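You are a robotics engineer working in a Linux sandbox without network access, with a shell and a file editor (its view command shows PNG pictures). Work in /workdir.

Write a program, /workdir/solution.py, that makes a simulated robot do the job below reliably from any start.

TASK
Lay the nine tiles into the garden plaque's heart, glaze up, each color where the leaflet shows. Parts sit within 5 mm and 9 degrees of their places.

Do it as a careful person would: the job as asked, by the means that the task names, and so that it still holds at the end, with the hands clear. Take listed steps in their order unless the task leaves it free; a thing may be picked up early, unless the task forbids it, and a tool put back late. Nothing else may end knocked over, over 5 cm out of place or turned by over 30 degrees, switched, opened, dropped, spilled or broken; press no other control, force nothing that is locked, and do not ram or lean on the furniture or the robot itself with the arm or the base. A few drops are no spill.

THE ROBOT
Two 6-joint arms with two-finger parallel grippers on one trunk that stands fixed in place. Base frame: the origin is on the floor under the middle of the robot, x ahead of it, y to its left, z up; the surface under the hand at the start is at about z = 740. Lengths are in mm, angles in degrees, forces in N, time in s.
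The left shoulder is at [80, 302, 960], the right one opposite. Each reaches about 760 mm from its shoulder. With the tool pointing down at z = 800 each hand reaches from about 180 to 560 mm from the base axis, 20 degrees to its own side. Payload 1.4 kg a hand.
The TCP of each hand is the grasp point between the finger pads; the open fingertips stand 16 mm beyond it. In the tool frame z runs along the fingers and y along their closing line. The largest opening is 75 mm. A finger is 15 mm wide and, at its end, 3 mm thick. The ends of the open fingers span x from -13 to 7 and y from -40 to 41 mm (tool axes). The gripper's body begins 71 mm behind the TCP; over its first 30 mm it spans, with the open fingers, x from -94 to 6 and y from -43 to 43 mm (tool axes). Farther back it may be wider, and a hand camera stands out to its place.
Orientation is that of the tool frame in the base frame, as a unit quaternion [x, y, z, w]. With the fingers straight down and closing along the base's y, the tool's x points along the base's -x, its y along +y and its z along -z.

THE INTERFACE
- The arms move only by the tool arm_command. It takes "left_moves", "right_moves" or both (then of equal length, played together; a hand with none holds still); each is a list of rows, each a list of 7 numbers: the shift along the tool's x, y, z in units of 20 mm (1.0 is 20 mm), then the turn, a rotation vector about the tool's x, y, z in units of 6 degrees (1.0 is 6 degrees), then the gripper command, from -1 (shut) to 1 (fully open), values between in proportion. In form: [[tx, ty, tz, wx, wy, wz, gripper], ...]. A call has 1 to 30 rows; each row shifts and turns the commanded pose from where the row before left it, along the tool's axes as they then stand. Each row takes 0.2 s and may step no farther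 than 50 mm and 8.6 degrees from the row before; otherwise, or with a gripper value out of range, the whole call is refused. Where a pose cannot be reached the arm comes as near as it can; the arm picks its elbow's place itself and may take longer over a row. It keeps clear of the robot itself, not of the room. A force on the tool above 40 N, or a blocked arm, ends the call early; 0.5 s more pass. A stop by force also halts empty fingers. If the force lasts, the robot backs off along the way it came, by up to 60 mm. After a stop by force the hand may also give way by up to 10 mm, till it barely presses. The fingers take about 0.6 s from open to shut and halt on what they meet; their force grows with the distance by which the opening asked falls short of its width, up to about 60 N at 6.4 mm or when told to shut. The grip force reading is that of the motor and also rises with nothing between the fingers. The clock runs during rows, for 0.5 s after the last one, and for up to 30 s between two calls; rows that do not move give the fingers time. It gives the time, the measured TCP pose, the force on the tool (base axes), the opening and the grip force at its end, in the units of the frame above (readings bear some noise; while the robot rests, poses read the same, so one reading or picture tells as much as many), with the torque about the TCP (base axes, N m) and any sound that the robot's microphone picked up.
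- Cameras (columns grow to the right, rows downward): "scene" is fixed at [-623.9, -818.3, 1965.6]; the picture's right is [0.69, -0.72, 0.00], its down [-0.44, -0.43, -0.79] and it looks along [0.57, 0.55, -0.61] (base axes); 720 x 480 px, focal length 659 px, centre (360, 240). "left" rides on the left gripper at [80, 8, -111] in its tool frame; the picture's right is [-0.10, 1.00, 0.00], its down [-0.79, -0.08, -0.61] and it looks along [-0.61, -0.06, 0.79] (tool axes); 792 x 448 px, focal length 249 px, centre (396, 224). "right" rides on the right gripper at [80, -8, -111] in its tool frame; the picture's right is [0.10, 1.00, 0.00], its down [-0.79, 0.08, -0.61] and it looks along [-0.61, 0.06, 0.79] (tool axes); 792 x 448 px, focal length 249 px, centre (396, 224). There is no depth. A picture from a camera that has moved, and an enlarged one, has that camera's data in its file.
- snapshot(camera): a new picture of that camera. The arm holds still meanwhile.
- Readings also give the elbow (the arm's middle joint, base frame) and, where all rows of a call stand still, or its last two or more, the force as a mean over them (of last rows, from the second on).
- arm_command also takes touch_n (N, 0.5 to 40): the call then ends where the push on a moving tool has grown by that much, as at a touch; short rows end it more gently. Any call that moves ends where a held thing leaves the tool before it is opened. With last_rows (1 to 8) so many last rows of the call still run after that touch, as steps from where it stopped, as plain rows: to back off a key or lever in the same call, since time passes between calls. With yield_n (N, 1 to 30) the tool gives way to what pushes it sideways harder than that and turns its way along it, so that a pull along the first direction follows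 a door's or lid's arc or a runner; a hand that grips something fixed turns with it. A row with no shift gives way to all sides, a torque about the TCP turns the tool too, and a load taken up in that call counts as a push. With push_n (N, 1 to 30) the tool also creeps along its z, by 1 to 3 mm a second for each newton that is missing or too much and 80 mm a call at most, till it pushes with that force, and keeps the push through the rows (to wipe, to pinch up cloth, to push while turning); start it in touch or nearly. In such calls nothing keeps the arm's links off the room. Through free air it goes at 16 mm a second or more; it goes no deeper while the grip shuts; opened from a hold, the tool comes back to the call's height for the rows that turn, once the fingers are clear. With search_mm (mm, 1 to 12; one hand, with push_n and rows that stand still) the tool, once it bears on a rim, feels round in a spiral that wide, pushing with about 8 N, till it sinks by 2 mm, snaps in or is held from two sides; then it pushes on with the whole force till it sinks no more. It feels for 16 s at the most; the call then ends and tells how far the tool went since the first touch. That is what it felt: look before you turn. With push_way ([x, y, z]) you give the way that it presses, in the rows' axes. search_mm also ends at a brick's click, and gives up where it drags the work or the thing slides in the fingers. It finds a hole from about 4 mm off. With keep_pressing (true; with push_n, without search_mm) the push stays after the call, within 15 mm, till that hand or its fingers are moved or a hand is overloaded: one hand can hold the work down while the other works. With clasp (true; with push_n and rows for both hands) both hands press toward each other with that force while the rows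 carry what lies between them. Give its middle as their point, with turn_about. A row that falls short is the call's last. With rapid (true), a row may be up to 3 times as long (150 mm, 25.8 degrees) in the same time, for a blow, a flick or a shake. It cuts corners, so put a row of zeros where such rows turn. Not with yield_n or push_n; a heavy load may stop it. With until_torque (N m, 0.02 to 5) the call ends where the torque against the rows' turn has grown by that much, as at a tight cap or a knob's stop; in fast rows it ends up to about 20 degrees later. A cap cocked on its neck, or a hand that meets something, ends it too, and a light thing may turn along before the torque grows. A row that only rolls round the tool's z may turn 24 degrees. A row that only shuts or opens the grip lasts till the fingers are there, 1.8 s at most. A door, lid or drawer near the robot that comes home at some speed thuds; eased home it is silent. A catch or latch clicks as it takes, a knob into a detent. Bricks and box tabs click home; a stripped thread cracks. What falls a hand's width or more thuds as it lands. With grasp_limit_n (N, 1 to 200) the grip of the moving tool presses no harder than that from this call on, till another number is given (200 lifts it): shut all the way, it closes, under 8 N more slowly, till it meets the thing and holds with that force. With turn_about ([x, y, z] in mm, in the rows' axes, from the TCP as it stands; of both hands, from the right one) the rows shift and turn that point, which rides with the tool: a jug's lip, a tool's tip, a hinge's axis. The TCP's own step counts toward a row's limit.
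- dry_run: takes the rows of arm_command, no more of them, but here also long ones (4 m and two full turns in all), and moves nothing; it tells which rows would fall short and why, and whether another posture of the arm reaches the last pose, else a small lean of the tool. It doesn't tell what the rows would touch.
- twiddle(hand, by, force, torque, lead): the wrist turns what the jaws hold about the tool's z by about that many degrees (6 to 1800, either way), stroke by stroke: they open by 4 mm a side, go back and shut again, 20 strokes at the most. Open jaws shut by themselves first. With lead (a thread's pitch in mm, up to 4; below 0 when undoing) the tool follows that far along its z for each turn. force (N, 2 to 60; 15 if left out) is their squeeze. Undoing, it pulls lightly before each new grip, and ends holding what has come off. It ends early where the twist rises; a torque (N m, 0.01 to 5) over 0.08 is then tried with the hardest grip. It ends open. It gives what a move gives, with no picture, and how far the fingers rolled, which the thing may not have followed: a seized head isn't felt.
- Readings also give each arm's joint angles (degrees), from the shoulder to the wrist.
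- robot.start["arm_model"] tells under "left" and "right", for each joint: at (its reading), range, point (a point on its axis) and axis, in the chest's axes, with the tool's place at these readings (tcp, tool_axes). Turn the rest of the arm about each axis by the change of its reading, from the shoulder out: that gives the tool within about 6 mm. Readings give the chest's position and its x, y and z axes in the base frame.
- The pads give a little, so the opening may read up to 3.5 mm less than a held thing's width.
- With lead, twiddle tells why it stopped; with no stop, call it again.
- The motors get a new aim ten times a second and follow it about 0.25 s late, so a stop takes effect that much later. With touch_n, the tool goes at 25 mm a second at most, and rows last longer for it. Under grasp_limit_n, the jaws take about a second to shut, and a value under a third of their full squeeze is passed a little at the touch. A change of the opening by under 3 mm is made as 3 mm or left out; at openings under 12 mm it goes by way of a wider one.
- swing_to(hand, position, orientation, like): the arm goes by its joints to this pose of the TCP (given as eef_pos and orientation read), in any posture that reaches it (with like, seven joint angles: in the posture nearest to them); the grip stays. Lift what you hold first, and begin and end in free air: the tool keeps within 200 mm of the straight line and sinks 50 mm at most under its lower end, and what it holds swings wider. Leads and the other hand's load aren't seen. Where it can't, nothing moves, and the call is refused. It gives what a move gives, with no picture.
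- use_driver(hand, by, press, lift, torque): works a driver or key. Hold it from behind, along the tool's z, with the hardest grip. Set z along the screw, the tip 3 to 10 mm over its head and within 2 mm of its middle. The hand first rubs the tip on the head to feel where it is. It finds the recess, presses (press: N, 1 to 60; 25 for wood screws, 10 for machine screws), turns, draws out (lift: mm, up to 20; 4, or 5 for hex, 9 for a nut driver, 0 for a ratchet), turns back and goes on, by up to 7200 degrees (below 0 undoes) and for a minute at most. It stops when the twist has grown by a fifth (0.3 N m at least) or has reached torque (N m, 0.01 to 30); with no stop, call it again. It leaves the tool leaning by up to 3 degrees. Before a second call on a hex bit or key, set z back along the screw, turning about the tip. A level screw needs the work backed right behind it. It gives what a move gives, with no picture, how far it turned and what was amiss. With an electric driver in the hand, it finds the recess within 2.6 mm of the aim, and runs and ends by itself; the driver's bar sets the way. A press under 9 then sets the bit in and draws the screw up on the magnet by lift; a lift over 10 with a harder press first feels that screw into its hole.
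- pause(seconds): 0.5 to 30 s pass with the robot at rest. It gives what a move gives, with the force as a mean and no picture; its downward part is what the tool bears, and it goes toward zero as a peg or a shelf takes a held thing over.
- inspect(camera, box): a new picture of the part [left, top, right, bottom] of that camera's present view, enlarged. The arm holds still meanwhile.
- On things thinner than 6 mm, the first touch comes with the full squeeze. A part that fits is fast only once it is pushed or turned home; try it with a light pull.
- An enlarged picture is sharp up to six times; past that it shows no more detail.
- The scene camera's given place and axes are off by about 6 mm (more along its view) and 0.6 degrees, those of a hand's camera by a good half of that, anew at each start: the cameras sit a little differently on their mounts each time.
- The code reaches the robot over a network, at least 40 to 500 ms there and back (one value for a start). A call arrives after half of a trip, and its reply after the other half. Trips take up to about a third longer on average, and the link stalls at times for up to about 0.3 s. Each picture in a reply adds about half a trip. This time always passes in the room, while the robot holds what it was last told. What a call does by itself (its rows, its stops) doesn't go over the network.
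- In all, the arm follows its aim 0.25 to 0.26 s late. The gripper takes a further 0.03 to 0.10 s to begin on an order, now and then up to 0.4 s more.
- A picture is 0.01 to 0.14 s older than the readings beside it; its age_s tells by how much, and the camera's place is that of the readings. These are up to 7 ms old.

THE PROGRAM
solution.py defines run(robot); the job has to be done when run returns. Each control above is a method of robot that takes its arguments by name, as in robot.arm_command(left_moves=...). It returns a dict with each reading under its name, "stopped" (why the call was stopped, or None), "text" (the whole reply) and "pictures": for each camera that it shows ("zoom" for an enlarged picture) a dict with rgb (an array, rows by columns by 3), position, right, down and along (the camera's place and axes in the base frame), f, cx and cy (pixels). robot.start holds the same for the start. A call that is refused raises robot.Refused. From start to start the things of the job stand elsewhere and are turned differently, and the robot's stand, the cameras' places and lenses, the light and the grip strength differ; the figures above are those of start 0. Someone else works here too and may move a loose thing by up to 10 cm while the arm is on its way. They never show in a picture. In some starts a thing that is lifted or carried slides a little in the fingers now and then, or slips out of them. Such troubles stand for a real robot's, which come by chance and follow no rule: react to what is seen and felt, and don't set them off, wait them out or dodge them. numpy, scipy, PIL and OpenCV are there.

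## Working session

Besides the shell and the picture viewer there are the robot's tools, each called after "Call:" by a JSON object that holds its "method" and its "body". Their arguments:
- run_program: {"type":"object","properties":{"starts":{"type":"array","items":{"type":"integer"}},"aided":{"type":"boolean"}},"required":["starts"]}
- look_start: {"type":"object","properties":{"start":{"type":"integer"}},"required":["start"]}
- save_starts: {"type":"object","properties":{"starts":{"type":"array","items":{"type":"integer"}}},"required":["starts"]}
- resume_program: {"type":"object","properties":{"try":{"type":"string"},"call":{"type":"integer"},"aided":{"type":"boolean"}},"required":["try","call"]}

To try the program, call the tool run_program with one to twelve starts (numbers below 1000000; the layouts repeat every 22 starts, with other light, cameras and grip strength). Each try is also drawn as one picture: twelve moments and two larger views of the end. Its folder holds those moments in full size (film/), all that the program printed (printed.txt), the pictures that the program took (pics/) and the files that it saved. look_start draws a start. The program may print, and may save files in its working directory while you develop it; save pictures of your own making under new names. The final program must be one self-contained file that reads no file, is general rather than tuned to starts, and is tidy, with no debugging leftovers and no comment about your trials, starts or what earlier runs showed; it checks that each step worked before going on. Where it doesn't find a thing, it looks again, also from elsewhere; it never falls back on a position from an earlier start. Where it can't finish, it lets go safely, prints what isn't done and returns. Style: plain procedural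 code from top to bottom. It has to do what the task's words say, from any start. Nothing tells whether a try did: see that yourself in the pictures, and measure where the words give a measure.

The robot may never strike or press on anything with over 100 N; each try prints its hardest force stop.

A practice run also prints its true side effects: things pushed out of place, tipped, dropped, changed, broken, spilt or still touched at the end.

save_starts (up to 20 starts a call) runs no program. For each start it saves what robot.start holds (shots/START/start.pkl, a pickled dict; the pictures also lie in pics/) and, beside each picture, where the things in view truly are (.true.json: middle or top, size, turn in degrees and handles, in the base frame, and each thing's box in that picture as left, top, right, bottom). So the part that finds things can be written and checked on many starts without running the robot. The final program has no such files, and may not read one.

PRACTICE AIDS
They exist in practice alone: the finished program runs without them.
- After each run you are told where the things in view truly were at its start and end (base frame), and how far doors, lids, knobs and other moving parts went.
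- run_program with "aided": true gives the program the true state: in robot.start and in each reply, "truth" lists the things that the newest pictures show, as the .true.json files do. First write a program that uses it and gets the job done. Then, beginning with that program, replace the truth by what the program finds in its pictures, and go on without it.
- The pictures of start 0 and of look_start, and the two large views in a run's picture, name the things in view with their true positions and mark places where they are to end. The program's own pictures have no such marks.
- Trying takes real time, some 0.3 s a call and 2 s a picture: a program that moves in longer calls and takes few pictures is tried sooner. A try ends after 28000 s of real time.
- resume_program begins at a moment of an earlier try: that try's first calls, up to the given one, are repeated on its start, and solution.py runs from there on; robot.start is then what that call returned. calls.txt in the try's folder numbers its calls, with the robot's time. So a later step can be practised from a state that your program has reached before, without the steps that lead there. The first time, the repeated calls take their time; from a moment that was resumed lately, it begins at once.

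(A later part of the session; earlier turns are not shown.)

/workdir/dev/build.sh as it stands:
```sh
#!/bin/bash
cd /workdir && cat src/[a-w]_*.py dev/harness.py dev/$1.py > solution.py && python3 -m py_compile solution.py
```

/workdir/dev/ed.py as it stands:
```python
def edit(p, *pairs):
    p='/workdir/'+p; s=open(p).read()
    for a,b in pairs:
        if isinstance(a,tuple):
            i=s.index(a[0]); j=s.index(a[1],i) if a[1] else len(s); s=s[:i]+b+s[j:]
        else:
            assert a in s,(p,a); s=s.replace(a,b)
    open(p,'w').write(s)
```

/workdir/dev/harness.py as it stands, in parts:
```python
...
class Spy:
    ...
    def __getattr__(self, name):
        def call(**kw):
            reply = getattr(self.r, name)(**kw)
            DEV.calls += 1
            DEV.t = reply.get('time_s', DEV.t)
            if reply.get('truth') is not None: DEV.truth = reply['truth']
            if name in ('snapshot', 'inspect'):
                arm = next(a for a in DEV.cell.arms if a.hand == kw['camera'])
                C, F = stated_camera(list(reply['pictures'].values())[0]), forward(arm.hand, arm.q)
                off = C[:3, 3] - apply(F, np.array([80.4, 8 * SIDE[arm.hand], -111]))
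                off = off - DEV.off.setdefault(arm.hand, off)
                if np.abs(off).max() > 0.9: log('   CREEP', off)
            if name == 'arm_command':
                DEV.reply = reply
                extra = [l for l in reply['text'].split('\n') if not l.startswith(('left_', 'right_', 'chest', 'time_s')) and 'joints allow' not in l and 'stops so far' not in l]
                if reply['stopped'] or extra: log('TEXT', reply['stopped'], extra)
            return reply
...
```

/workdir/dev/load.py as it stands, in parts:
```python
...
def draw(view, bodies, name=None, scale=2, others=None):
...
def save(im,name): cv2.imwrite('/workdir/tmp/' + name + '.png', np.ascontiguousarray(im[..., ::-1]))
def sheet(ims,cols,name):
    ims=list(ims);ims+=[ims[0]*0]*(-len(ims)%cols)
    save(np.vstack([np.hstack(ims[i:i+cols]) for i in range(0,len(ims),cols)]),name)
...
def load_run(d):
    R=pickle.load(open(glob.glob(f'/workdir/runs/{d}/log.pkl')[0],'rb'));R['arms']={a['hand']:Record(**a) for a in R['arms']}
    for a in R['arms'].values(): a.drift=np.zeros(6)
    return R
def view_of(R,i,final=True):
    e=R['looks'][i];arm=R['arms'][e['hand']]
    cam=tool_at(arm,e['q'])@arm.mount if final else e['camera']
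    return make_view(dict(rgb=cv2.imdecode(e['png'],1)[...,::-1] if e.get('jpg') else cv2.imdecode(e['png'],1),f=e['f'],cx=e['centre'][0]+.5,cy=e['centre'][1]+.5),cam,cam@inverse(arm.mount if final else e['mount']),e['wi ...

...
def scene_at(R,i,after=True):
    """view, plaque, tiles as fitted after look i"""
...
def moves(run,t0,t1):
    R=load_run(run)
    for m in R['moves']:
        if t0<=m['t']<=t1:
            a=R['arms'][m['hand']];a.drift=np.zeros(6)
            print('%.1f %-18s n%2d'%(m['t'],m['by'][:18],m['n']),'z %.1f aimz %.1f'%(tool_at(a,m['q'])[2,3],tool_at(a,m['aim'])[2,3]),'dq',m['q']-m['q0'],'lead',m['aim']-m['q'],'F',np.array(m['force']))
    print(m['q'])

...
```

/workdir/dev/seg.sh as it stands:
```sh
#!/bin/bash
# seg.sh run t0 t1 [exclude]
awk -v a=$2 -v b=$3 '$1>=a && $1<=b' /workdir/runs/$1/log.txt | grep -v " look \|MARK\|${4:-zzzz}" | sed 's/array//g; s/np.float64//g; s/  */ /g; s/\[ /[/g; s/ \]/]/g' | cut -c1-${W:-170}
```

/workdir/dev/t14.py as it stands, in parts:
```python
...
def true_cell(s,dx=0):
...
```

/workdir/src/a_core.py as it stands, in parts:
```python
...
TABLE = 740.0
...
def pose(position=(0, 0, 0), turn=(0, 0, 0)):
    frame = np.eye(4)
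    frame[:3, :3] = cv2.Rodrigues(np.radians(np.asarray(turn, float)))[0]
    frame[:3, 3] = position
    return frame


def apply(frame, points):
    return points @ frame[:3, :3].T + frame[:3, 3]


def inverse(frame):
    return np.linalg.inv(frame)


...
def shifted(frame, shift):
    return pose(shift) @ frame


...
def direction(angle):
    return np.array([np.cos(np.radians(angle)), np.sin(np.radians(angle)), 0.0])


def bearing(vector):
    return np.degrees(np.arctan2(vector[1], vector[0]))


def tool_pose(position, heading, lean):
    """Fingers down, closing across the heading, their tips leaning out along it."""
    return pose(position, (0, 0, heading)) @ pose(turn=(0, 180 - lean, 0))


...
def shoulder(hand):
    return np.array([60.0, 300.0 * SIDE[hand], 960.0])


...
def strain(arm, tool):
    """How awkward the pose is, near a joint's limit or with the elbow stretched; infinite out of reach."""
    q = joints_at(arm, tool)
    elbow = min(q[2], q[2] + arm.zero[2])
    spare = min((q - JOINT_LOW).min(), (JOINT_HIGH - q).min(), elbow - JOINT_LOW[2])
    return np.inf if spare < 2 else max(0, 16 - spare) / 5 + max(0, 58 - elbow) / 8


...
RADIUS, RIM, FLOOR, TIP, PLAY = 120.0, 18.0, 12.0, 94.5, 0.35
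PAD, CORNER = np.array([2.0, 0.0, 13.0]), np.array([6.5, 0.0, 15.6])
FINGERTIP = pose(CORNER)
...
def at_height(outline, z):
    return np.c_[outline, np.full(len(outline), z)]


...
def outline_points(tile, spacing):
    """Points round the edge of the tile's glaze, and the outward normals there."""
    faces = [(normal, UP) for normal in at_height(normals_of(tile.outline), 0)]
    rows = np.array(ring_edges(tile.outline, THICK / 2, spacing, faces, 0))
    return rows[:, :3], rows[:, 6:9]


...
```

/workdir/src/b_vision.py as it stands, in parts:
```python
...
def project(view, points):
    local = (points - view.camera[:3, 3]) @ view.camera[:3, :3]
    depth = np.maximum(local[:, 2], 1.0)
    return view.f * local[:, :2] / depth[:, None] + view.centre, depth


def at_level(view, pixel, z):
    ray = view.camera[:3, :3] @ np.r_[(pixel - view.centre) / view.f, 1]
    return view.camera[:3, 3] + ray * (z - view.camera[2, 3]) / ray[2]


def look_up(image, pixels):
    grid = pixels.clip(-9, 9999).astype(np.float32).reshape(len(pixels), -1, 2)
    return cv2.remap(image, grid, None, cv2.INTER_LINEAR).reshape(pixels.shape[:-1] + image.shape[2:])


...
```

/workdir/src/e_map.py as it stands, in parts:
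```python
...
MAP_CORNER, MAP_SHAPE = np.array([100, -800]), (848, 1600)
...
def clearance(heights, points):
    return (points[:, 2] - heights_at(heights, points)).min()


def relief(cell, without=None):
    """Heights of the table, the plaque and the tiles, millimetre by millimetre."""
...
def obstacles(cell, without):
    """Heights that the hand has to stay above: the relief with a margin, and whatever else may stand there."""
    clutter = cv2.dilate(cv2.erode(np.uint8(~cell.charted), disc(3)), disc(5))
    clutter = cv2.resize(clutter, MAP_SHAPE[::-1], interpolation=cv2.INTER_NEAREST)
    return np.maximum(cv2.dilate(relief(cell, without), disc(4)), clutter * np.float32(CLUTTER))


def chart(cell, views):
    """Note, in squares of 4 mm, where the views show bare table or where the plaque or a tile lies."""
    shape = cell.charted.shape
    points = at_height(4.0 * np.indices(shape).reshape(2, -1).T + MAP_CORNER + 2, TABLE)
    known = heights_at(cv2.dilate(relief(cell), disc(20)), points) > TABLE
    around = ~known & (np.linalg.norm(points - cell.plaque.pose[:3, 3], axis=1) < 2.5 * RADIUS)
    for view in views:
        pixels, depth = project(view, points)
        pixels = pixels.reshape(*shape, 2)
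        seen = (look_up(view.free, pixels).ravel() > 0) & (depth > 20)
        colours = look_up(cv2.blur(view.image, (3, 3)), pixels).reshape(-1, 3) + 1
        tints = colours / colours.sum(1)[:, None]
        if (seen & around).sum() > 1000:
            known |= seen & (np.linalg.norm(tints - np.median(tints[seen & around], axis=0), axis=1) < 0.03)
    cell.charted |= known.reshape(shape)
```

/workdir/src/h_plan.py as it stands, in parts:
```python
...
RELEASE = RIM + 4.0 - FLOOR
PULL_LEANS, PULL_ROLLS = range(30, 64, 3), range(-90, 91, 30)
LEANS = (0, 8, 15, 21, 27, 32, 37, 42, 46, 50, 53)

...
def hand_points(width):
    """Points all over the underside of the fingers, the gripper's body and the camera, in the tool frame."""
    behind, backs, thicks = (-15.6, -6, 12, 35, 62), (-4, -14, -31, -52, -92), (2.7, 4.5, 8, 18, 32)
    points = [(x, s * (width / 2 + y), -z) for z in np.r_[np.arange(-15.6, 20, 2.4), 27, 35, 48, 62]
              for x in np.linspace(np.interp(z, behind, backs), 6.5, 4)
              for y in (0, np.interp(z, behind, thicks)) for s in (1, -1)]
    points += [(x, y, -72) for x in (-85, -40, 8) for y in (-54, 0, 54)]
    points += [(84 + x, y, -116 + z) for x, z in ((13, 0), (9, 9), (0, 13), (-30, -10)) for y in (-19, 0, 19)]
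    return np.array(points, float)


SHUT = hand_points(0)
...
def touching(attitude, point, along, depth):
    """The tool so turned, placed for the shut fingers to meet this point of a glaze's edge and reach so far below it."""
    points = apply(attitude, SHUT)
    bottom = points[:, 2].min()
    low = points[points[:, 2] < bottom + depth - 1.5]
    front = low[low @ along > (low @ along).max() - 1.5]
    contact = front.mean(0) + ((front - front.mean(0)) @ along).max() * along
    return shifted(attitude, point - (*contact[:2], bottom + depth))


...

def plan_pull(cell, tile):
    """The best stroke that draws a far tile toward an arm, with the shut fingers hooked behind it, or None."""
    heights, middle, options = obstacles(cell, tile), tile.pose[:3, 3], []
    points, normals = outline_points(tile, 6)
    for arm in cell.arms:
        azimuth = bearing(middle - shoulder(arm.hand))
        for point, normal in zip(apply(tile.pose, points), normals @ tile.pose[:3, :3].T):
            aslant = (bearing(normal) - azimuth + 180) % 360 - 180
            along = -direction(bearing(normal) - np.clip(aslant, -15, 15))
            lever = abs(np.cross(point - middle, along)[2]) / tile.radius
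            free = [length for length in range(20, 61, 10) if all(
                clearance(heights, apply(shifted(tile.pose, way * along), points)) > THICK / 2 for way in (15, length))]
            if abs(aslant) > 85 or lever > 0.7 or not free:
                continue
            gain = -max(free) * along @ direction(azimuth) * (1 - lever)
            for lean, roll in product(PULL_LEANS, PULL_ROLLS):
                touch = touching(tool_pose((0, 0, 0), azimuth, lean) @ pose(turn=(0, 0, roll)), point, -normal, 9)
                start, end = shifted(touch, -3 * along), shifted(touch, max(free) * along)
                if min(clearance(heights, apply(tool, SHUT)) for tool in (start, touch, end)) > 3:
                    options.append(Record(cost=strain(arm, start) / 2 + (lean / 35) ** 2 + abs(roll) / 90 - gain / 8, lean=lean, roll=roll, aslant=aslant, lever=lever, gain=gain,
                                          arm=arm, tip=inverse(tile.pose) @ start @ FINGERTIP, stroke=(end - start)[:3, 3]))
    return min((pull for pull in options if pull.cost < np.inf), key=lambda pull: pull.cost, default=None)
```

```bash
cd /workdir/dev; ./seg.sh 028_start17 419 472 CREEP; ./seg.sh 028_start13 372 416 CREEP; ./seg.sh 028_start13 517 556 CREEP;  python3 - <<'E'
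exec(open('load.py').read())
moves('028_start13',390,408)
moves('028_start13',532,550)
E
```

```text
 419.2 locate pink 0.99 [-4.45 -4.36 0. 0. 0. 8.07] cam [0.08 -0.07 -0.72] place 
 419.2 RESULT [-48.28 -5.89 8.69] gain 48
 419.2 PULL green d 602 c -0.9 lean 60 roll 60 asl 51 lev 0.01 gain 39 [-48.14 -22.17 0.]
 427.6 locate green 0.96 [0.43 -2.79 -0. 0. -0. 1.16] cam [-0.25 0.07 0.57] place 
 431.2 locate green 0.9 [-0.66 -0.61 -0. -0. -0. -0.62] cam [0.04 0.15 0.86] place 
 437.9 down [-0.03 0.18 -0.52 -0.36 1.37 0.05] lead [0.24 0.96 -0.23 -0.47 0.1 -0.04]
 442.8 at rest [-0.13 0.63 -0.82 -0.27 1.35 0.03] lead [0.1 -0.04 -0.13 -0.22 0.11 -0.06]
 444.9 pulled [-0.18 -2.48 3.79] lead [0.28 -1.48 -0.13 0.62 0.1 0.43] [2.0, 0.9, -3.1]
 448.6 pulled [1.48 -1.47 3.72] lead [0.33 -1.24 -0.24 0.81 -0.09 0.39] [6.5, 0.5, -3.9]
 452.1 pulled [0.81 0.14 3.6] lead [0.28 -1.33 -0.34 1.02 0.02 0.36] [4.7, -0.8, -2.8]
 457.2 pulled [-1.05 -1.76 1.39] lead [0.25 -1.2 -0.35 0.66 0.02 0.27] [3.4, 0.5, -1.9]
 463.8 locate green 0.4 [30.45 18.89 0. 0. 0. -18.2] cam [0. 0.04 0.12] place 
 472.0 locate green 0.86 [21.33 -4.88 -0. 0. 0. -94.18] cam [0.16 -0.02 0.01] place 
 472.0 locate green 0.26 [33.55 -41.84 0. 0. 0. 84.39] cam [-0.08 0.05 -0.1] place 
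 472.0 locate green 0.28 [34.61 -44.23 0. -0. 0. 77.89] cam [0.12 -0.04 -0.01] place 
 472.0 locate green 0.53 [29.63 17.74 0. 0. 0. 134.98] cam [0.15 -0.49 -0.64] place 
 472.0 RESULT [1.03 1.91 1.1] gain 0
 472.0 PULL green d 603 c -3.3 lean 45 roll 0 asl 52 lev 0.01 gain 39 [-47.71 -23.09 0.]
 372.4 locate green 0.88 [8.32 -1.44 -0. 0. -0. 160.46] cam [-0.38 0.2 0.52] place 
 372.4 locate green 0.38 [38.02 -49.55 -0. -0. -0. 78.5] cam [0.1 0.06 0.04] place 
 372.4 locate green 0.94 [-21.86 -6.33 -0. 0. 0. 159.99] cam [-0.48 0.09 0.31] place 
 372.4 RESULT [-31.6 -36.15 30.75] gain 17
 372.4 PULL green d 613 c 2.3 lean 57 roll 90 asl -43 lev 0.28 gain 31 [-34.06 40.61 0.]
 386.4 locate green 0.94 [0.48 0.41 -0. -0. -0. 1.12] cam [0.08 0.1 1.71] place 
 389.6 locate green 0.98 [-1.54 0.45 -0. -0. 0. 0.07] cam [0.12 0.12 2.03] place 
 397.5 down [-13.68 3.32 -38.68 2.37 5.62 -0.4] lead [-0.29 2.74 0.81 2.04 -0.51 0.5]
 409.9 at rest [-1.57 1.52 -7.96 0.79 1.43 -0.] lead [-0.04 0.47 0.12 0.02 -0.1 -0.15]
 409.9 SETBACK the fingers did not come to rest at the green tile
 415.9 RESULT [-1.06 0.85 1.19] gain 1
 415.9 PULL green d 612 c -2.2 lean 57 roll -60 asl -42 lev 0.01 gain 43 [-34.9 39.89 0.]
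 517.5 locate purple 1.0 [-9.76 -9.37 0. -0. -0. 23.64] cam [0.05 0.08 -0.61] place 
 517.5 RESULT [-52.74 -17.32 23.61] gain 52
 517.5 PULL green d 578 c 1.1 lean 48 roll 90 asl 31 lev 0.04 gain 36 [-25.25 -34.81 0.]
 529.4 locate green 0.95 [-2.68 0.02 0. -0. -0. -0.4] cam [0.12 -0.13 -1.22] place 
 532.9 locate green 0.95 [0.72 0.07 -0. -0. 0. -0.13] cam [-0.12 -0.01 1.08] place 
 539.2 down [0.22 -0.48 -2.18 -0.61 0.53 -0.02] lead [0.12 0.82 0.27 -1.13 0.09 -0.24]
 551.8 at rest [-0.19 0.46 -2.58 -0.29 0.44 -0.03] lead [0.03 0.01 0.78 0.86 0. -0.22]
 551.8 SETBACK the fingers did not come to rest at the green tile
392.0 trim/come_down     n 4 z 800.3 aimz 801.1 dq [-0.07 -0.06 -0.27  0.01  0.09  0.5 ] lead [-0.42  0.01 -0.29  0.37 -0.1   0.05] F [ 4.3 -3.4 -1.5]
393.6 trim/come_down     n 4 z 798.4 aimz 797.4 dq [-0.11 -0.03 -0.01  0.7  -0.09 -0.1 ] lead [-0.44 -0.02 -0.28  0.99 -0.   -0.01] F [ 0.5 -1.1  0.1]
395.1 trim/come_down     n 4 z 796.0 aimz 795.1 dq [-0.11 -0.09 -0.29  1.7  -0.1  -0.1 ] lead [-0.39  0.04  0.02  0.08  0.09  0.09] F [-8.2  2.7  1. ]
397.5 hoist/come_down    n 8 z 790.5 aimz 742.9 dq [ -0.09   4.    -0.8  -10.6    0.6   -0.2 ] lead [-0.29  2.74  0.81  2.04 -0.51  0.5 ] F [-8.7  3.6  6.3]
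399.1 trim/reach_down    n 4 z 774.8 aimz 752.3 dq [ 0.07 -0.12 -0.    4.9  -0.09 -0.3 ] lead [-0.16  0.77  0.82  1.87 -0.42  0.52] F [-11.5   6.5   3.5]
400.6 trim/reach_down    n 4 z 767.3 aimz 752.0 dq [ 0.02  0.11 -0.01  1.69 -0.11  0.6 ] lead [-0.05  0.54  0.83  0.68 -0.31  0.03] F [0.1 0.  0.9]
402.1 trim/reach_down    n 4 z 763.5 aimz 754.1 dq [ 0.08  0.17  0.29 -0.1  -0.09 -0.3 ] lead [-0.03  0.48  0.53 -0.19 -0.22  0.07] F [-1.8  0.3  1.2]
403.7 trim/reach_down    n 4 z 763.4 aimz 756.9 dq [-0.07  0.42  0.   -1.5  -0.01  0.1 ] lead [ 0.05  0.23  0.53 -0.15 -0.21  0.03] F [ 5.4 -3.8 -0.5]
405.2 trim/reach_down    n 4 z 762.1 aimz 754.5 dq [ 0.08  0.2   0.3  -1.    0.1   0.1 ] lead [ 0.03  0.45  0.23  0.07 -0.31 -0.09] F [ 2.6 -2.3  1.2]
406.8 trim/reach_down    n 4 z 762.5 aimz 754.4 dq [ 0.02 -0.04  0.33 -0.69 -0.31 -0.2 ] lead [ 0.03  0.69 -0.1   0.14 -0.   -0.08] F [-8.9  4.4  2.4]
[-38.89  19.3   89.01  71.11  88.09 -10.5 ]
532.9 travel/reach_down  n 9 z 796.4 aimz 790.0 dq [  0.33   3.87   8.96 -11.96   0.69   0.39] lead [ 0.16  1.01 -0.49 -0.61  0.21  0.47] F [-4.5 -3.1  1.8]
535.3 trim/come_down     n 4 z 802.3 aimz 804.0 dq [ 0.07 -0.04 -0.34 -0.72  0.11  1.2 ] lead [ 0.15 -0.01 -0.15 -0.2   0.1  -0.12] F [0.4 0.3 0.1]
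536.8 trim/come_down     n 4 z 798.0 aimz 802.2 dq [ 0.03  0.01  0.49  0.09  0.1  -0.4 ] lead [ 0.14 -0.06 -0.64  0.38  0.   -0.14] F [ 7.   4.4 -0.9]
539.2 hoist/come_down    n 8 z 760.7 aimz 752.2 dq [ 0.04  4.76 -0.91 -4.1  -0.09 -0.1 ] lead [ 0.12  0.82  0.27 -1.13  0.09 -0.24] F [-7.5 -5.8  2.9]
540.7 trim/reach_down    n 4 z 762.0 aimz 760.7 dq [-0.03  0.03  0.32 -1.29  0.01 -0.1 ] lead [ 0.12  0.14 -0.05 -0.02  0.09 -0.16] F [ 9.3  5.1 -0.6]
542.3 trim/reach_down    n 4 z 761.3 aimz 760.0 dq [0.05 0.03 0.01 0.1  0.19 0.1 ] lead [ 0.06  0.02 -0.05  0.48 -0.11 -0.2 ] F [ 7.5  5.6 -1.2]
543.8 trim/reach_down    n 4 z 760.1 aimz 758.9 dq [ 0.05  0.07 -0.01  0.1  -0.02 -0.2 ] lead [ 0.   -0.12 -0.04  0.95 -0.09 -0.14] F [-9.4 -7.   1.8]
545.4 trim/reach_down    n 4 z 760.6 aimz 756.7 dq [-0.02 -0.1  -0.11  0.49  0.01  0.  ] lead [-0.03  0.05  0.06  0.89 -0.1  -0.11] F [-3.  -2.8  0.5]
546.9 trim/reach_down    n 4 z 760.5 aimz 756.1 dq [-0.1   0.14 -0.37  0.41 -0.1   0.2 ] lead [ 0.04 -0.08  0.44  0.63  0.   -0.29] F [ 2.2  1.3 -0.2]
548.7 trim/reach_down    n 4 z 761.1 aimz 754.1 dq [ 0.16 -0.03  0.38 -1.    0.11 -0.1 ] lead [-0.1   0.1   0.05  1.73 -0.1  -0.26] F [12.9  7.9 -3.5]
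[-38.89  19.3   89.01  71.11  88.09 -10.5 ]
```

```bash
cd /workdir/dev; python3 - <<'E'
exec(open('load.py').read())
R=load_run('028_start13')
ids=[i for i,e in enumerate(R['looks']) if 256<e['t']<560]
print([(i,R['looks'][i]['t'],int(R['looks'][i]['f'])) for i in ids])
print(R['poses']['yellow'][:3,3],R['poses']['teal'][:3,3],R['poses']['green'][:3,3])
E
ls ../runs/028_start13/film
```

```text
[(33, 256.5, 248), (34, 256.5, 828), (35, 274.5, 528), (36, 277.8, 612), (37, 308.3, 509), (38, 317.3, 248), (39, 317.3, 838), (40, 317.3, 1239), (41, 317.3, 1011), (42, 317.3, 921), (43, 326.9, 679), (44, 330.4, 650), (45, 367.7, 735), (46, 372.4, 248), (47, 372.4, 906), (48, 372.4, 1239), (49, 372.4, 1042), (50, 386.4, 375), (51, 389.6, 360), (52, 431.9, 560), (53, 435.1, 564), (54, 464.8, 574), (55, 484.9, 801), (56, 488.1, 640), (57, 517.5, 686), (58, 529.4, 606), (59, 532.9, 623)]
[588.94 202.7  747.5 ] [534.74 102.96 747.5 ] [605.3  113.92 747.5 ]
00_0s.png
01_32s.png
02_65s.png
03_84s.png
04_114s.png
05_150s.png
06_209s.png
07_269s.png
08_334s.png
09_394s.png
10_488s.png
11_571s.png
```

View /workdir/runs/028_start13/film.png

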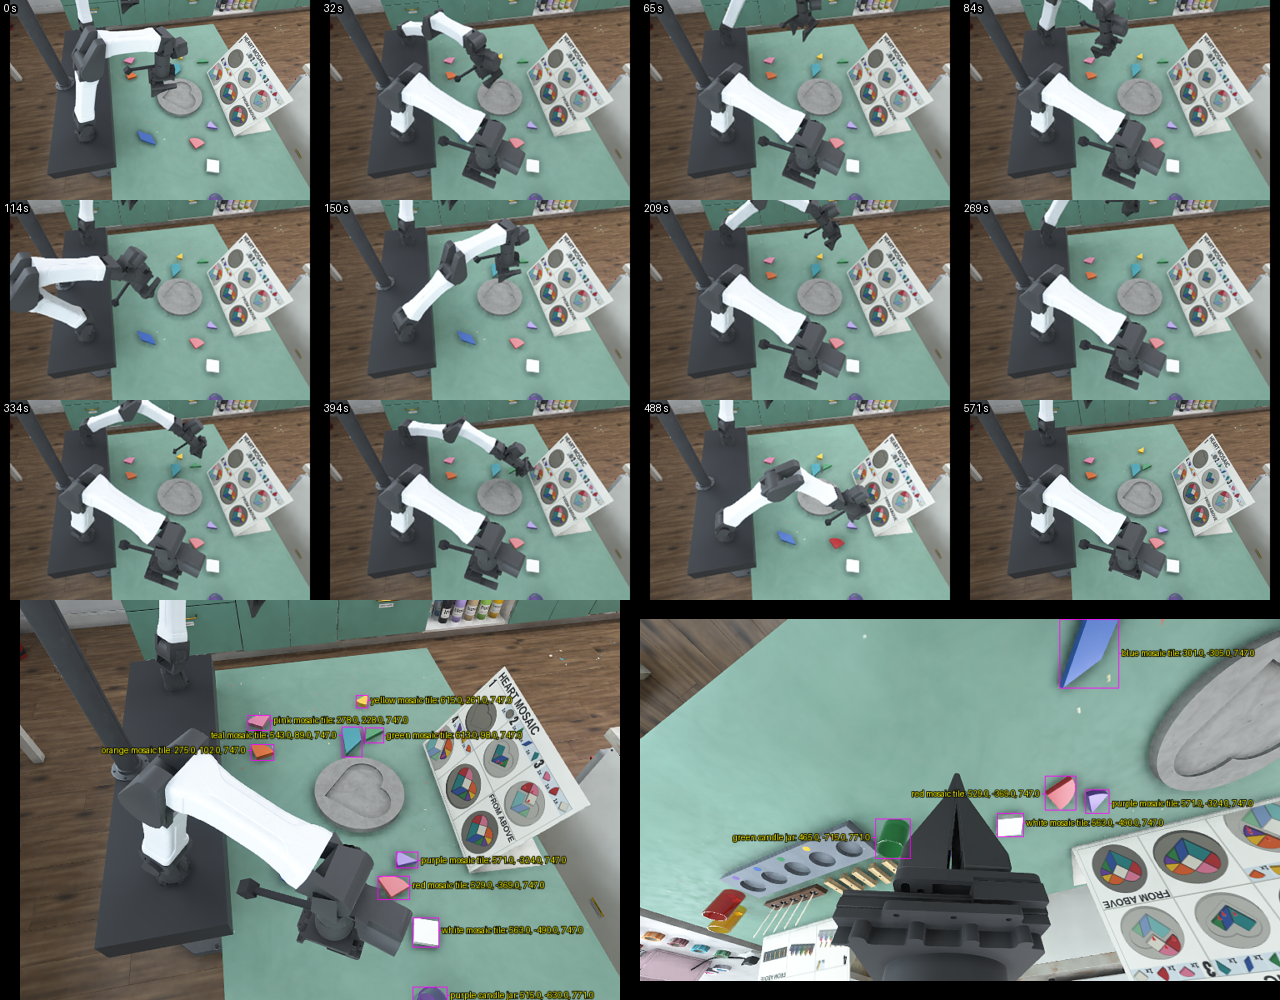

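```bash
cd /workdir/dev; python3 - <<'E'
exec(open('load.py').read())
ims=[cv2.imread('/workdir/runs/028_start13/film/'+f)[...,::-1] for f in ('08_334s.png','09_394s.png','10_488s.png')]
print(ims[0].shape)
h,w=ims[0].shape[:2]
ims=[cv2.resize(i[0:h//2,w//3:w*5//6],(792,448+80),interpolation=cv2.INTER_CUBIC)[:448] for i in ims]
R=load_run('028_start13')
for i in (51,):
    v,B=scene_at(R,i);ims.append(np.ascontiguousarray(draw(v,B,scale=1)[::-1,::-1]))
sheet([cv2.resize(i,(792,448)) for i in ims],2,'a')
E
```

```text
(400, 640, 3)
```

View /workdir/tmp/a.png

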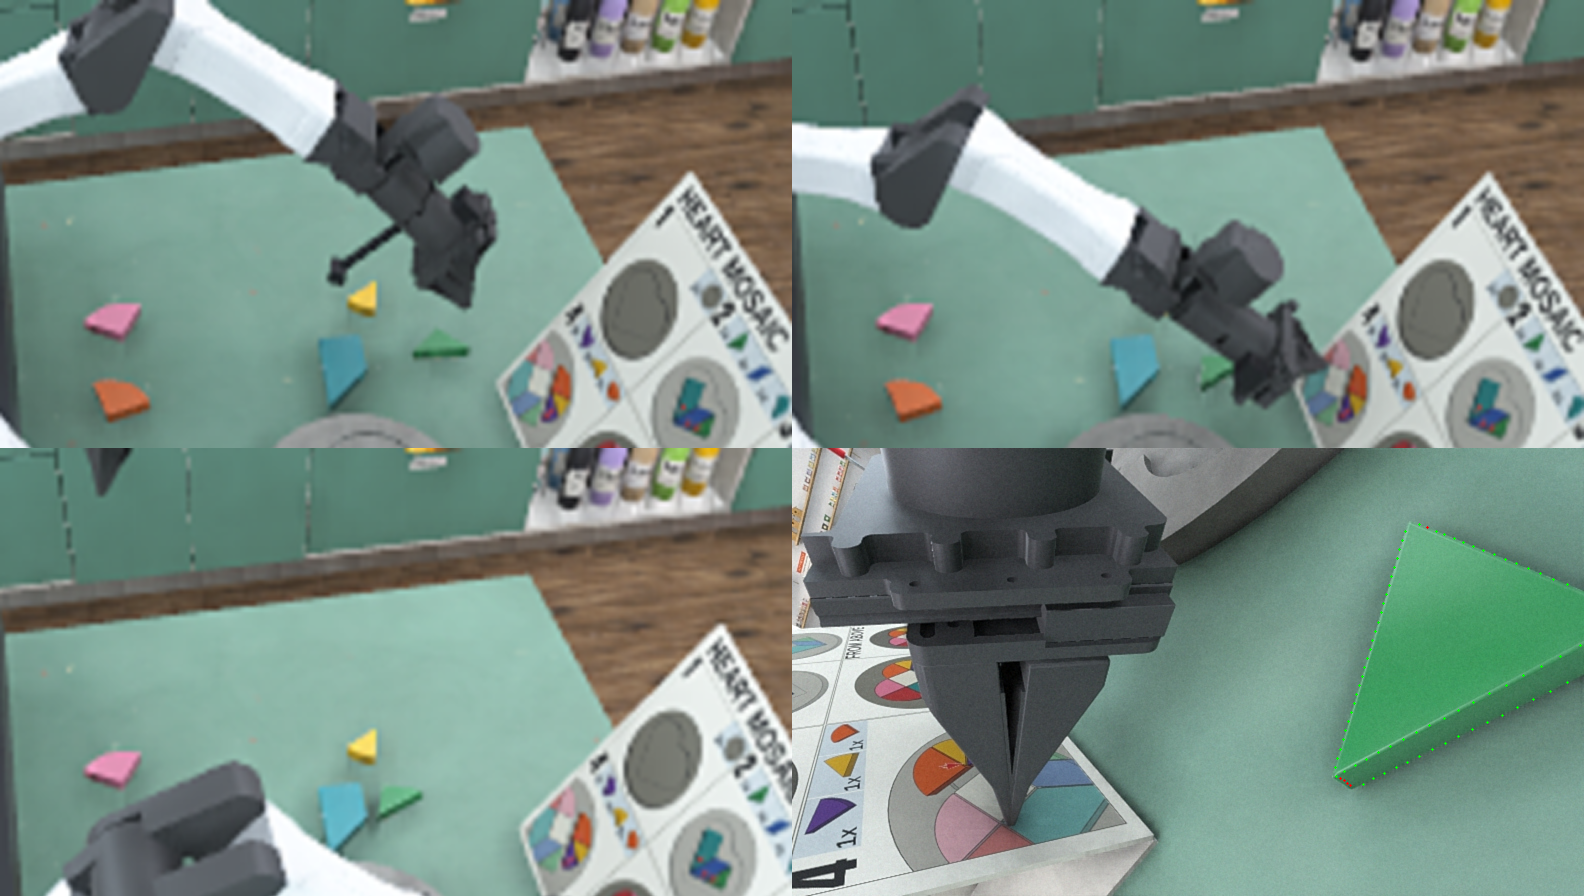

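```bash
cd /workdir/dev; cat > t38.py <<'E'
exec(open('load.py').read())
ims=[]
for run in ('025_start0','025_start3','025_start12','025_start19'):
    R=load_run(run);m=R['marks'][min(R['marks'])]
    cell=Record(arms=m['arms'],plaque=m['plaque'],tiles=m['tiles'],charted=m['charted'])
    h=obstacles(cell,None);im=np.uint8((h-TABLE)*3)[::-1,::-1]
    ims.append(np.dstack([cv2.resize(im,(792,420))]*3))
sheet(ims,2,'a')
# leaflet corner by triangulation
R=load_run('028_start13');v=view_of(R,51,False);v.camera=R['looks'][51]['fitted']
px=np.array([791-(1156-792),447-(839-448)],float)
for z in (745,755,765,775,785): print(z,at_level(v,px,z))
print(apply(v.camera@inverse(R['looks'][51]['mount']),CORNER))
v=view_of(R,46,False);im=np.ascontiguousarray(v.image.astype(np.uint8))
for z in (745,755,765,775,785):
    v51=view_of(R,51,False);p=project(v,at_level(v51,px,z)[None])[0][0];cv2.circle(im,tuple(p.astype(int)),2,(255,0,0),-1)
save(cv2.resize(im[::-1,::-1],None,fx=1.5,fy=1.5),'b')
E
python3 t38.py
```

```text
745 [718.94  50.28 745.  ]
755 [715.08  56.92 755.  ]
765 [711.22  63.56 765.  ]
775 [707.35  70.19 775.  ]
785 [703.49  76.83 785.  ]
[743.98  28.45 792.93]
```

View /workdir/tmp/a.png

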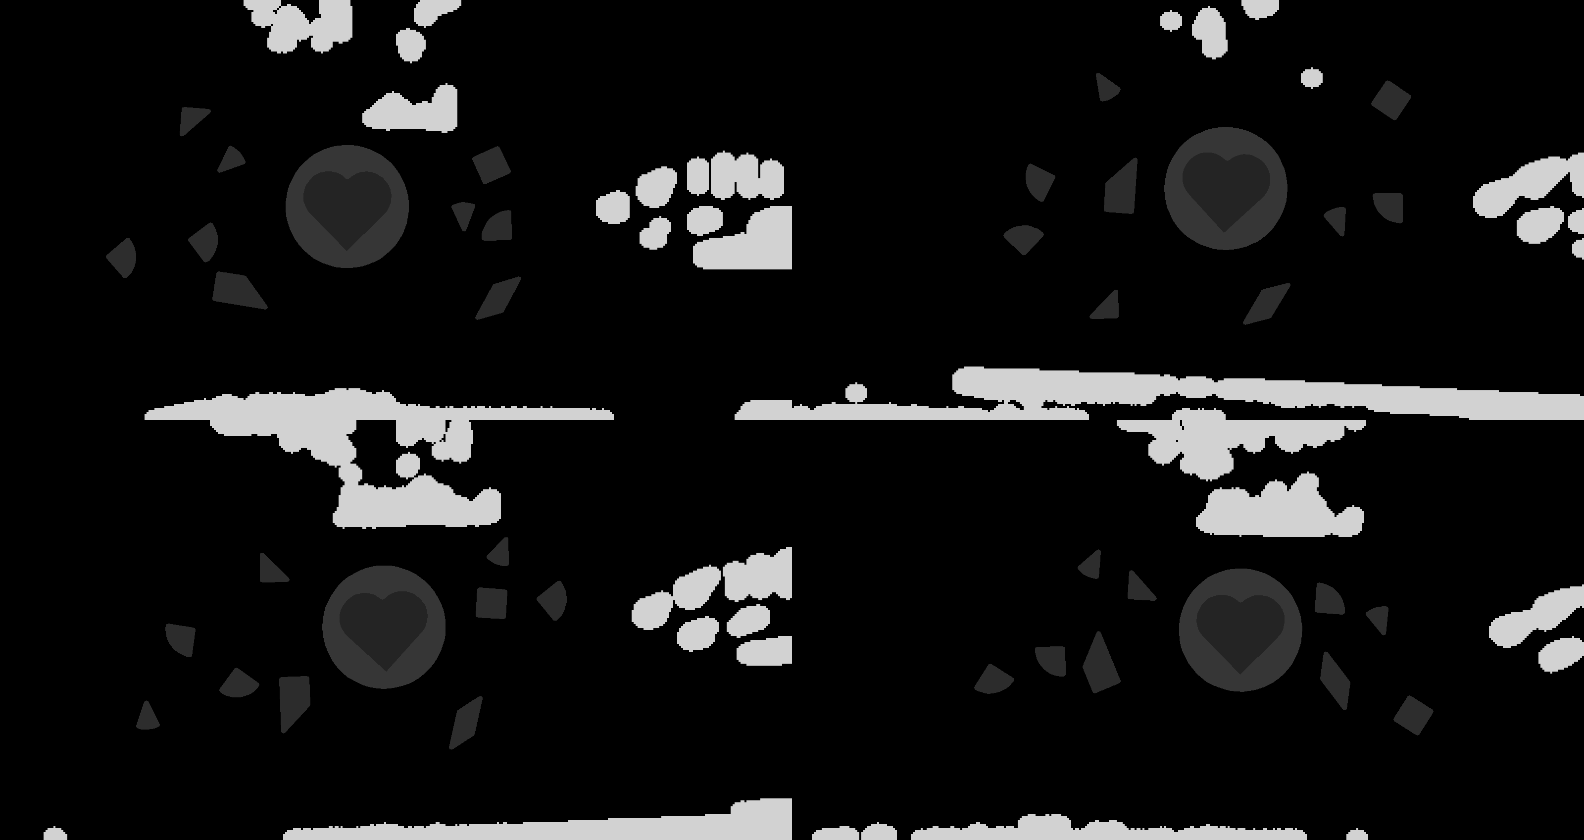

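View /workdir/tmp/b.png

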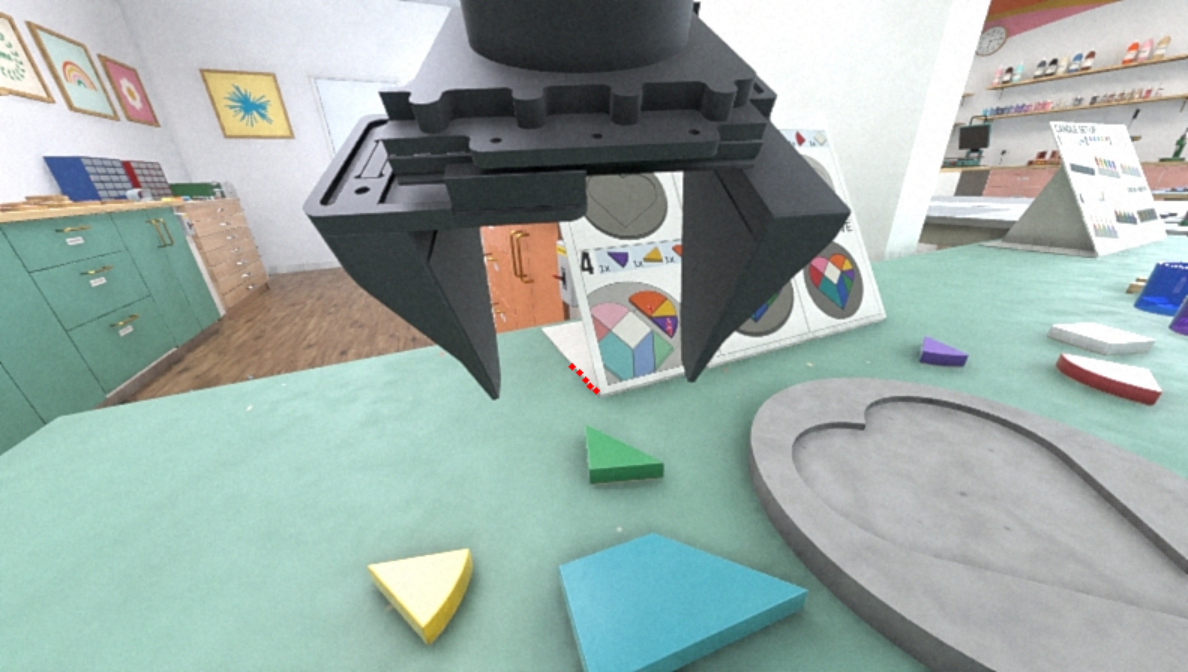

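```bash
cd /workdir/dev; cat > t39.py <<'E'
exec(open('load.py').read())
run=sys.argv[1]
R=load_run(run);m=R['marks'][min(R['marks'])]
cell=Record(arms=m['arms'],plaque=m['plaque'],tiles=m['tiles'],charted=m['charted'])
ims=[]
for i,e in enumerate(R['looks']):
    if e['f']<260 and e['call']<min(R['marks']) and len(ims)<24:
        v=view_of(R,i);cell.charted=m['charted']&False;chart(cell,[v])
        shape=cell.charted.shape;points = at_height(4.0 * np.indices(shape).reshape(2, -1).T + MAP_CORNER + 2, TABLE)
        px,d=project(v,points);px=px.reshape(*shape,2)
        im=look_up(v.image,px)*((look_up(v.free,px)>0)&(d.reshape(shape)>20))[...,None]
        im[cell.charted]=im[cell.charted]*0.5+(0,0,127)
        ims.append(np.uint8(im[::-1,::-1]))
sheet(ims,4,'a')
E
python3 t39.py 025_start3
```

```text
(no output)
```

View /workdir/tmp/a.png

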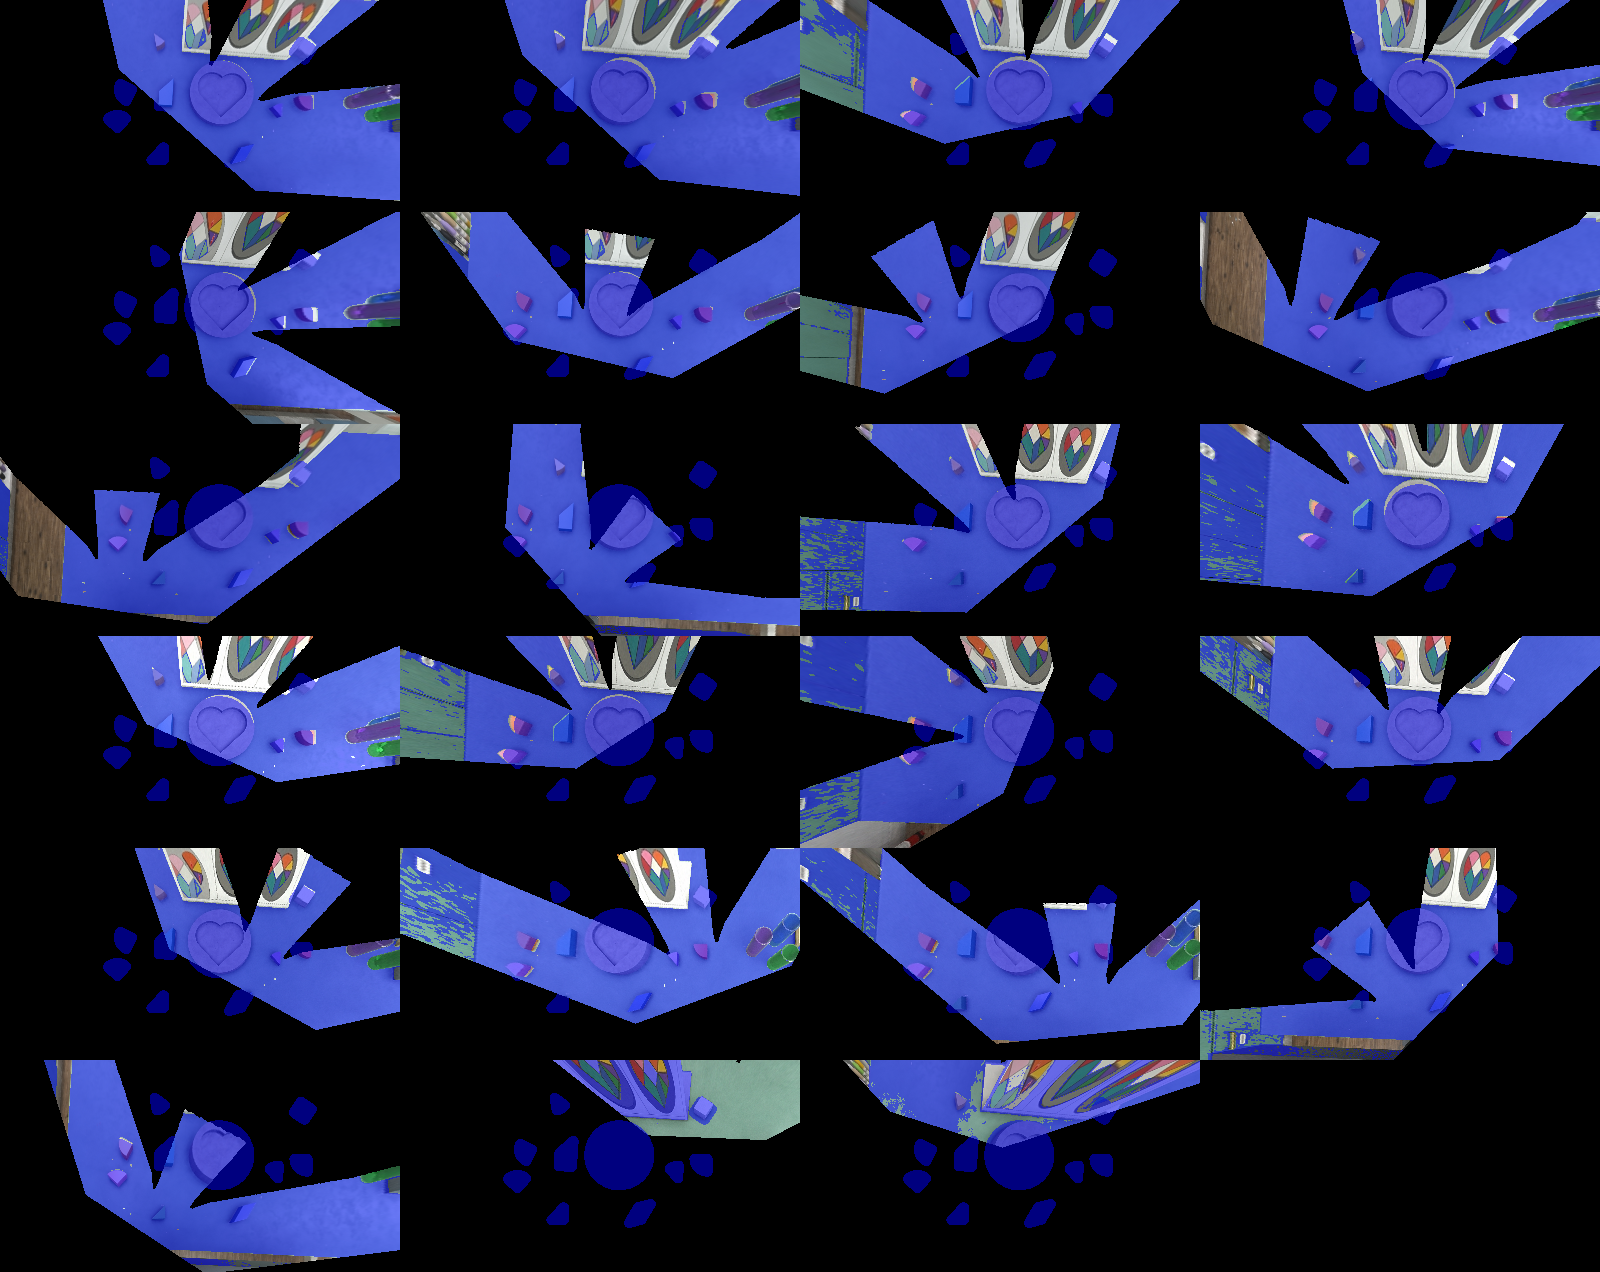

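```bash
cd /workdir/dev; python3 - <<'E'
from ed import edit
edit('src/e_map.py',
 ('''    around = ~known & (np.linalg.norm(points - cell.plaque.pose[:3, 3], axis=1) < 2.5 * RADIUS)
''','''    offsets = points - cell.plaque.pose[:3, 3]
    around = ~known & (np.linalg.norm(offsets, axis=1) < 2.5 * RADIUS) & (offsets[:, 0] < RADIUS)
'''))
edit('src/h_plan.py',
 ('''    points += [(x, y, -72) for x in (-85, -40, 8) for y in (-54, 0, 54)]
''','''    points += [(x, y, z) for z, half in ((-70, 45), (-100, 48)) for x in range(-92, 9, 20)
               for y in np.linspace(-half, half, 5)]
'''),
 ('''    points = apply(attitude, SHUT)
    bottom''','''    points = apply(attitude, SHUT[SHUT[:, 2] > -20])
    bottom'''),
 (('def plan_pull(',None),'''def strokes(tile, heights, azimuth):
    """Points behind the tile from which it can be drawn in along the azimuth, with their normals, strokes and gains."""
    points, normals = outline_points(tile, 6)
    for point, normal in zip(apply(tile.pose, points), normals @ tile.pose[:3, :3].T):
        aslant = (bearing(normal) - azimuth + 180) % 360 - 180
        along = -direction(bearing(normal) - np.clip(aslant, -15, 15))
        lever = abs(np.cross(point - tile.pose[:3, 3], along)[2]) / tile.radius
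        free = [way for way in range(20, 71, 10) if clearance(heights, apply(tile.pose, points) + way * along) > 5]
        if abs(aslant) < 85 and lever < 0.8 and 20 in free:
            yield point, normal, max(free) * along, -max(free) * along @ direction(azimuth) * (1 - lever)


def plan_pull(cell, tile):
    """The best stroke that draws a far tile toward an arm, with the shut fingers hooked behind it, or None."""
    heights, solid, options = obstacles(cell, tile), relief(cell), []
    for arm in cell.arms:
        azimuth = bearing(tile.pose[:3, 3] - shoulder(arm.hand))
        for (point, normal, stroke, gain), lean, roll, depth in product(
                strokes(tile, heights, azimuth), (36, 42, 48, 51, 54, 57, 60), range(-90, 91, 30), (9, 5.5)):
            touch = touching(tool_pose((0, 0, 0), azimuth, lean) @ pose(turn=(0, 0, roll)), point, -normal, depth)
            start = shifted(touch, -depth / 3 * direction(bearing(stroke)))
            cost = strain(arm, start) / 2 + (lean / 35) ** 2 + abs(roll) / 90 - gain / 8 - depth
            if cost < np.inf and clearance(solid, apply(start, SHUT)) > -3 and all(
                    clearance(heights, apply(start, SHUT) + share * stroke) > 3 for share in (0, 0.3, 0.6, 1)):
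                options.append(Record(cost=cost, arm=arm, tip=inverse(tile.pose) @ start @ FINGERTIP, stroke=stroke, lean=lean, roll=roll, depth=depth, gain=gain))
    return min(options, key=lambda pull: pull.cost, default=None)
'''),
 ('PULL_LEANS, PULL_ROLLS = range(30, 64, 3), range(-90, 91, 30)\n',''))
edit('dev/harness.py',(("            if name in ('snapshot', 'inspect'):","            if name == 'arm_command':"),''))
E
cat > t40.py <<'E'
exec(open('t14.py').read().split("if __name__")[0])
cell=true_cell(3,0)
for t in cell.tiles: t.pose=None
for name in ('yellow','white','green'):
    t=[t for t in cell.tiles if t.name==name][0]
    for d in (700,715,725):
        o=[];t0=time.time()
        for yaw in range(0,360 if name!='white' else 90,45 if name!='white' else 22):
            t.pose=pose((60+d,300,747.5),(0,0,yaw));p=plan_pull(cell,t)
            o.append(p and 'l%d r%d d%d g%d'%(p.lean,p.roll,p.depth,p.gain))
        print(name,d,o,'%.1f'%((time.time()-t0)/len(o)),flush=True)
    t.pose=None
E
python3 t40.py
```

```text
yellow 700 ['l60 r-90 d9 g60', 'l60 r90 d9 g60', 'l60 r-90 d9 g56', 'l60 r-90 d9 g62', 'l60 r90 d9 g55', 'l60 r-90 d9 g55', 'l60 r90 d9 g62', 'l60 r90 d9 g56'] 0.6
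yellow 715 ['l60 r-90 d5 g60', 'l60 r90 d5 g60', 'l60 r60 d9 g24', 'l60 r-90 d5 g62', 'l60 r90 d5 g55', 'l60 r-90 d5 g55', 'l60 r90 d5 g62', 'l60 r-60 d9 g24'] 0.5
yellow 725 [None, None, 'l60 r60 d9 g24', None, 'l60 r90 d5 g34', 'l60 r-90 d5 g34', None, 'l60 r-60 d9 g24'] 0.6
white 700 ['l60 r-90 d5 g70', 'l60 r-60 d9 g40', 'l60 r-90 d9 g46', 'l60 r60 d9 g42', 'l60 r-90 d5 g67'] 1.2
white 715 [None, 'l60 r-60 d9 g32', 'l60 r-90 d5 g46', 'l60 r60 d9 g25', None] 1.0
white 725 [None, 'l60 r-60 d9 g16', 'l60 r-90 d5 g23', 'l60 r60 d9 g17', None] 1.4
green 700 ['l60 r-90 d9 g66', 'l60 r-90 d9 g50', 'l60 r90 d9 g66', 'l60 r90 d9 g58', 'l60 r-90 d9 g60', 'l60 r90 d9 g59', 'l60 r90 d9 g60', 'l60 r-90 d9 g58'] 0.9
green 715 ['l60 r-90 d5 g66', 'l60 r-90 d5 g50', 'l60 r90 d5 g66', 'l60 r90 d5 g58', 'l60 r-90 d5 g60', 'l60 r90 d5 g59', 'l60 r90 d5 g60', 'l60 r-90 d5 g58'] 0.6
green 725 [None, 'l60 r-90 d5 g32', None, 'l60 r90 d5 g26', 'l60 r-90 d5 g42', None, 'l60 r90 d5 g42', 'l60 r-90 d5 g26'] 0.7
```

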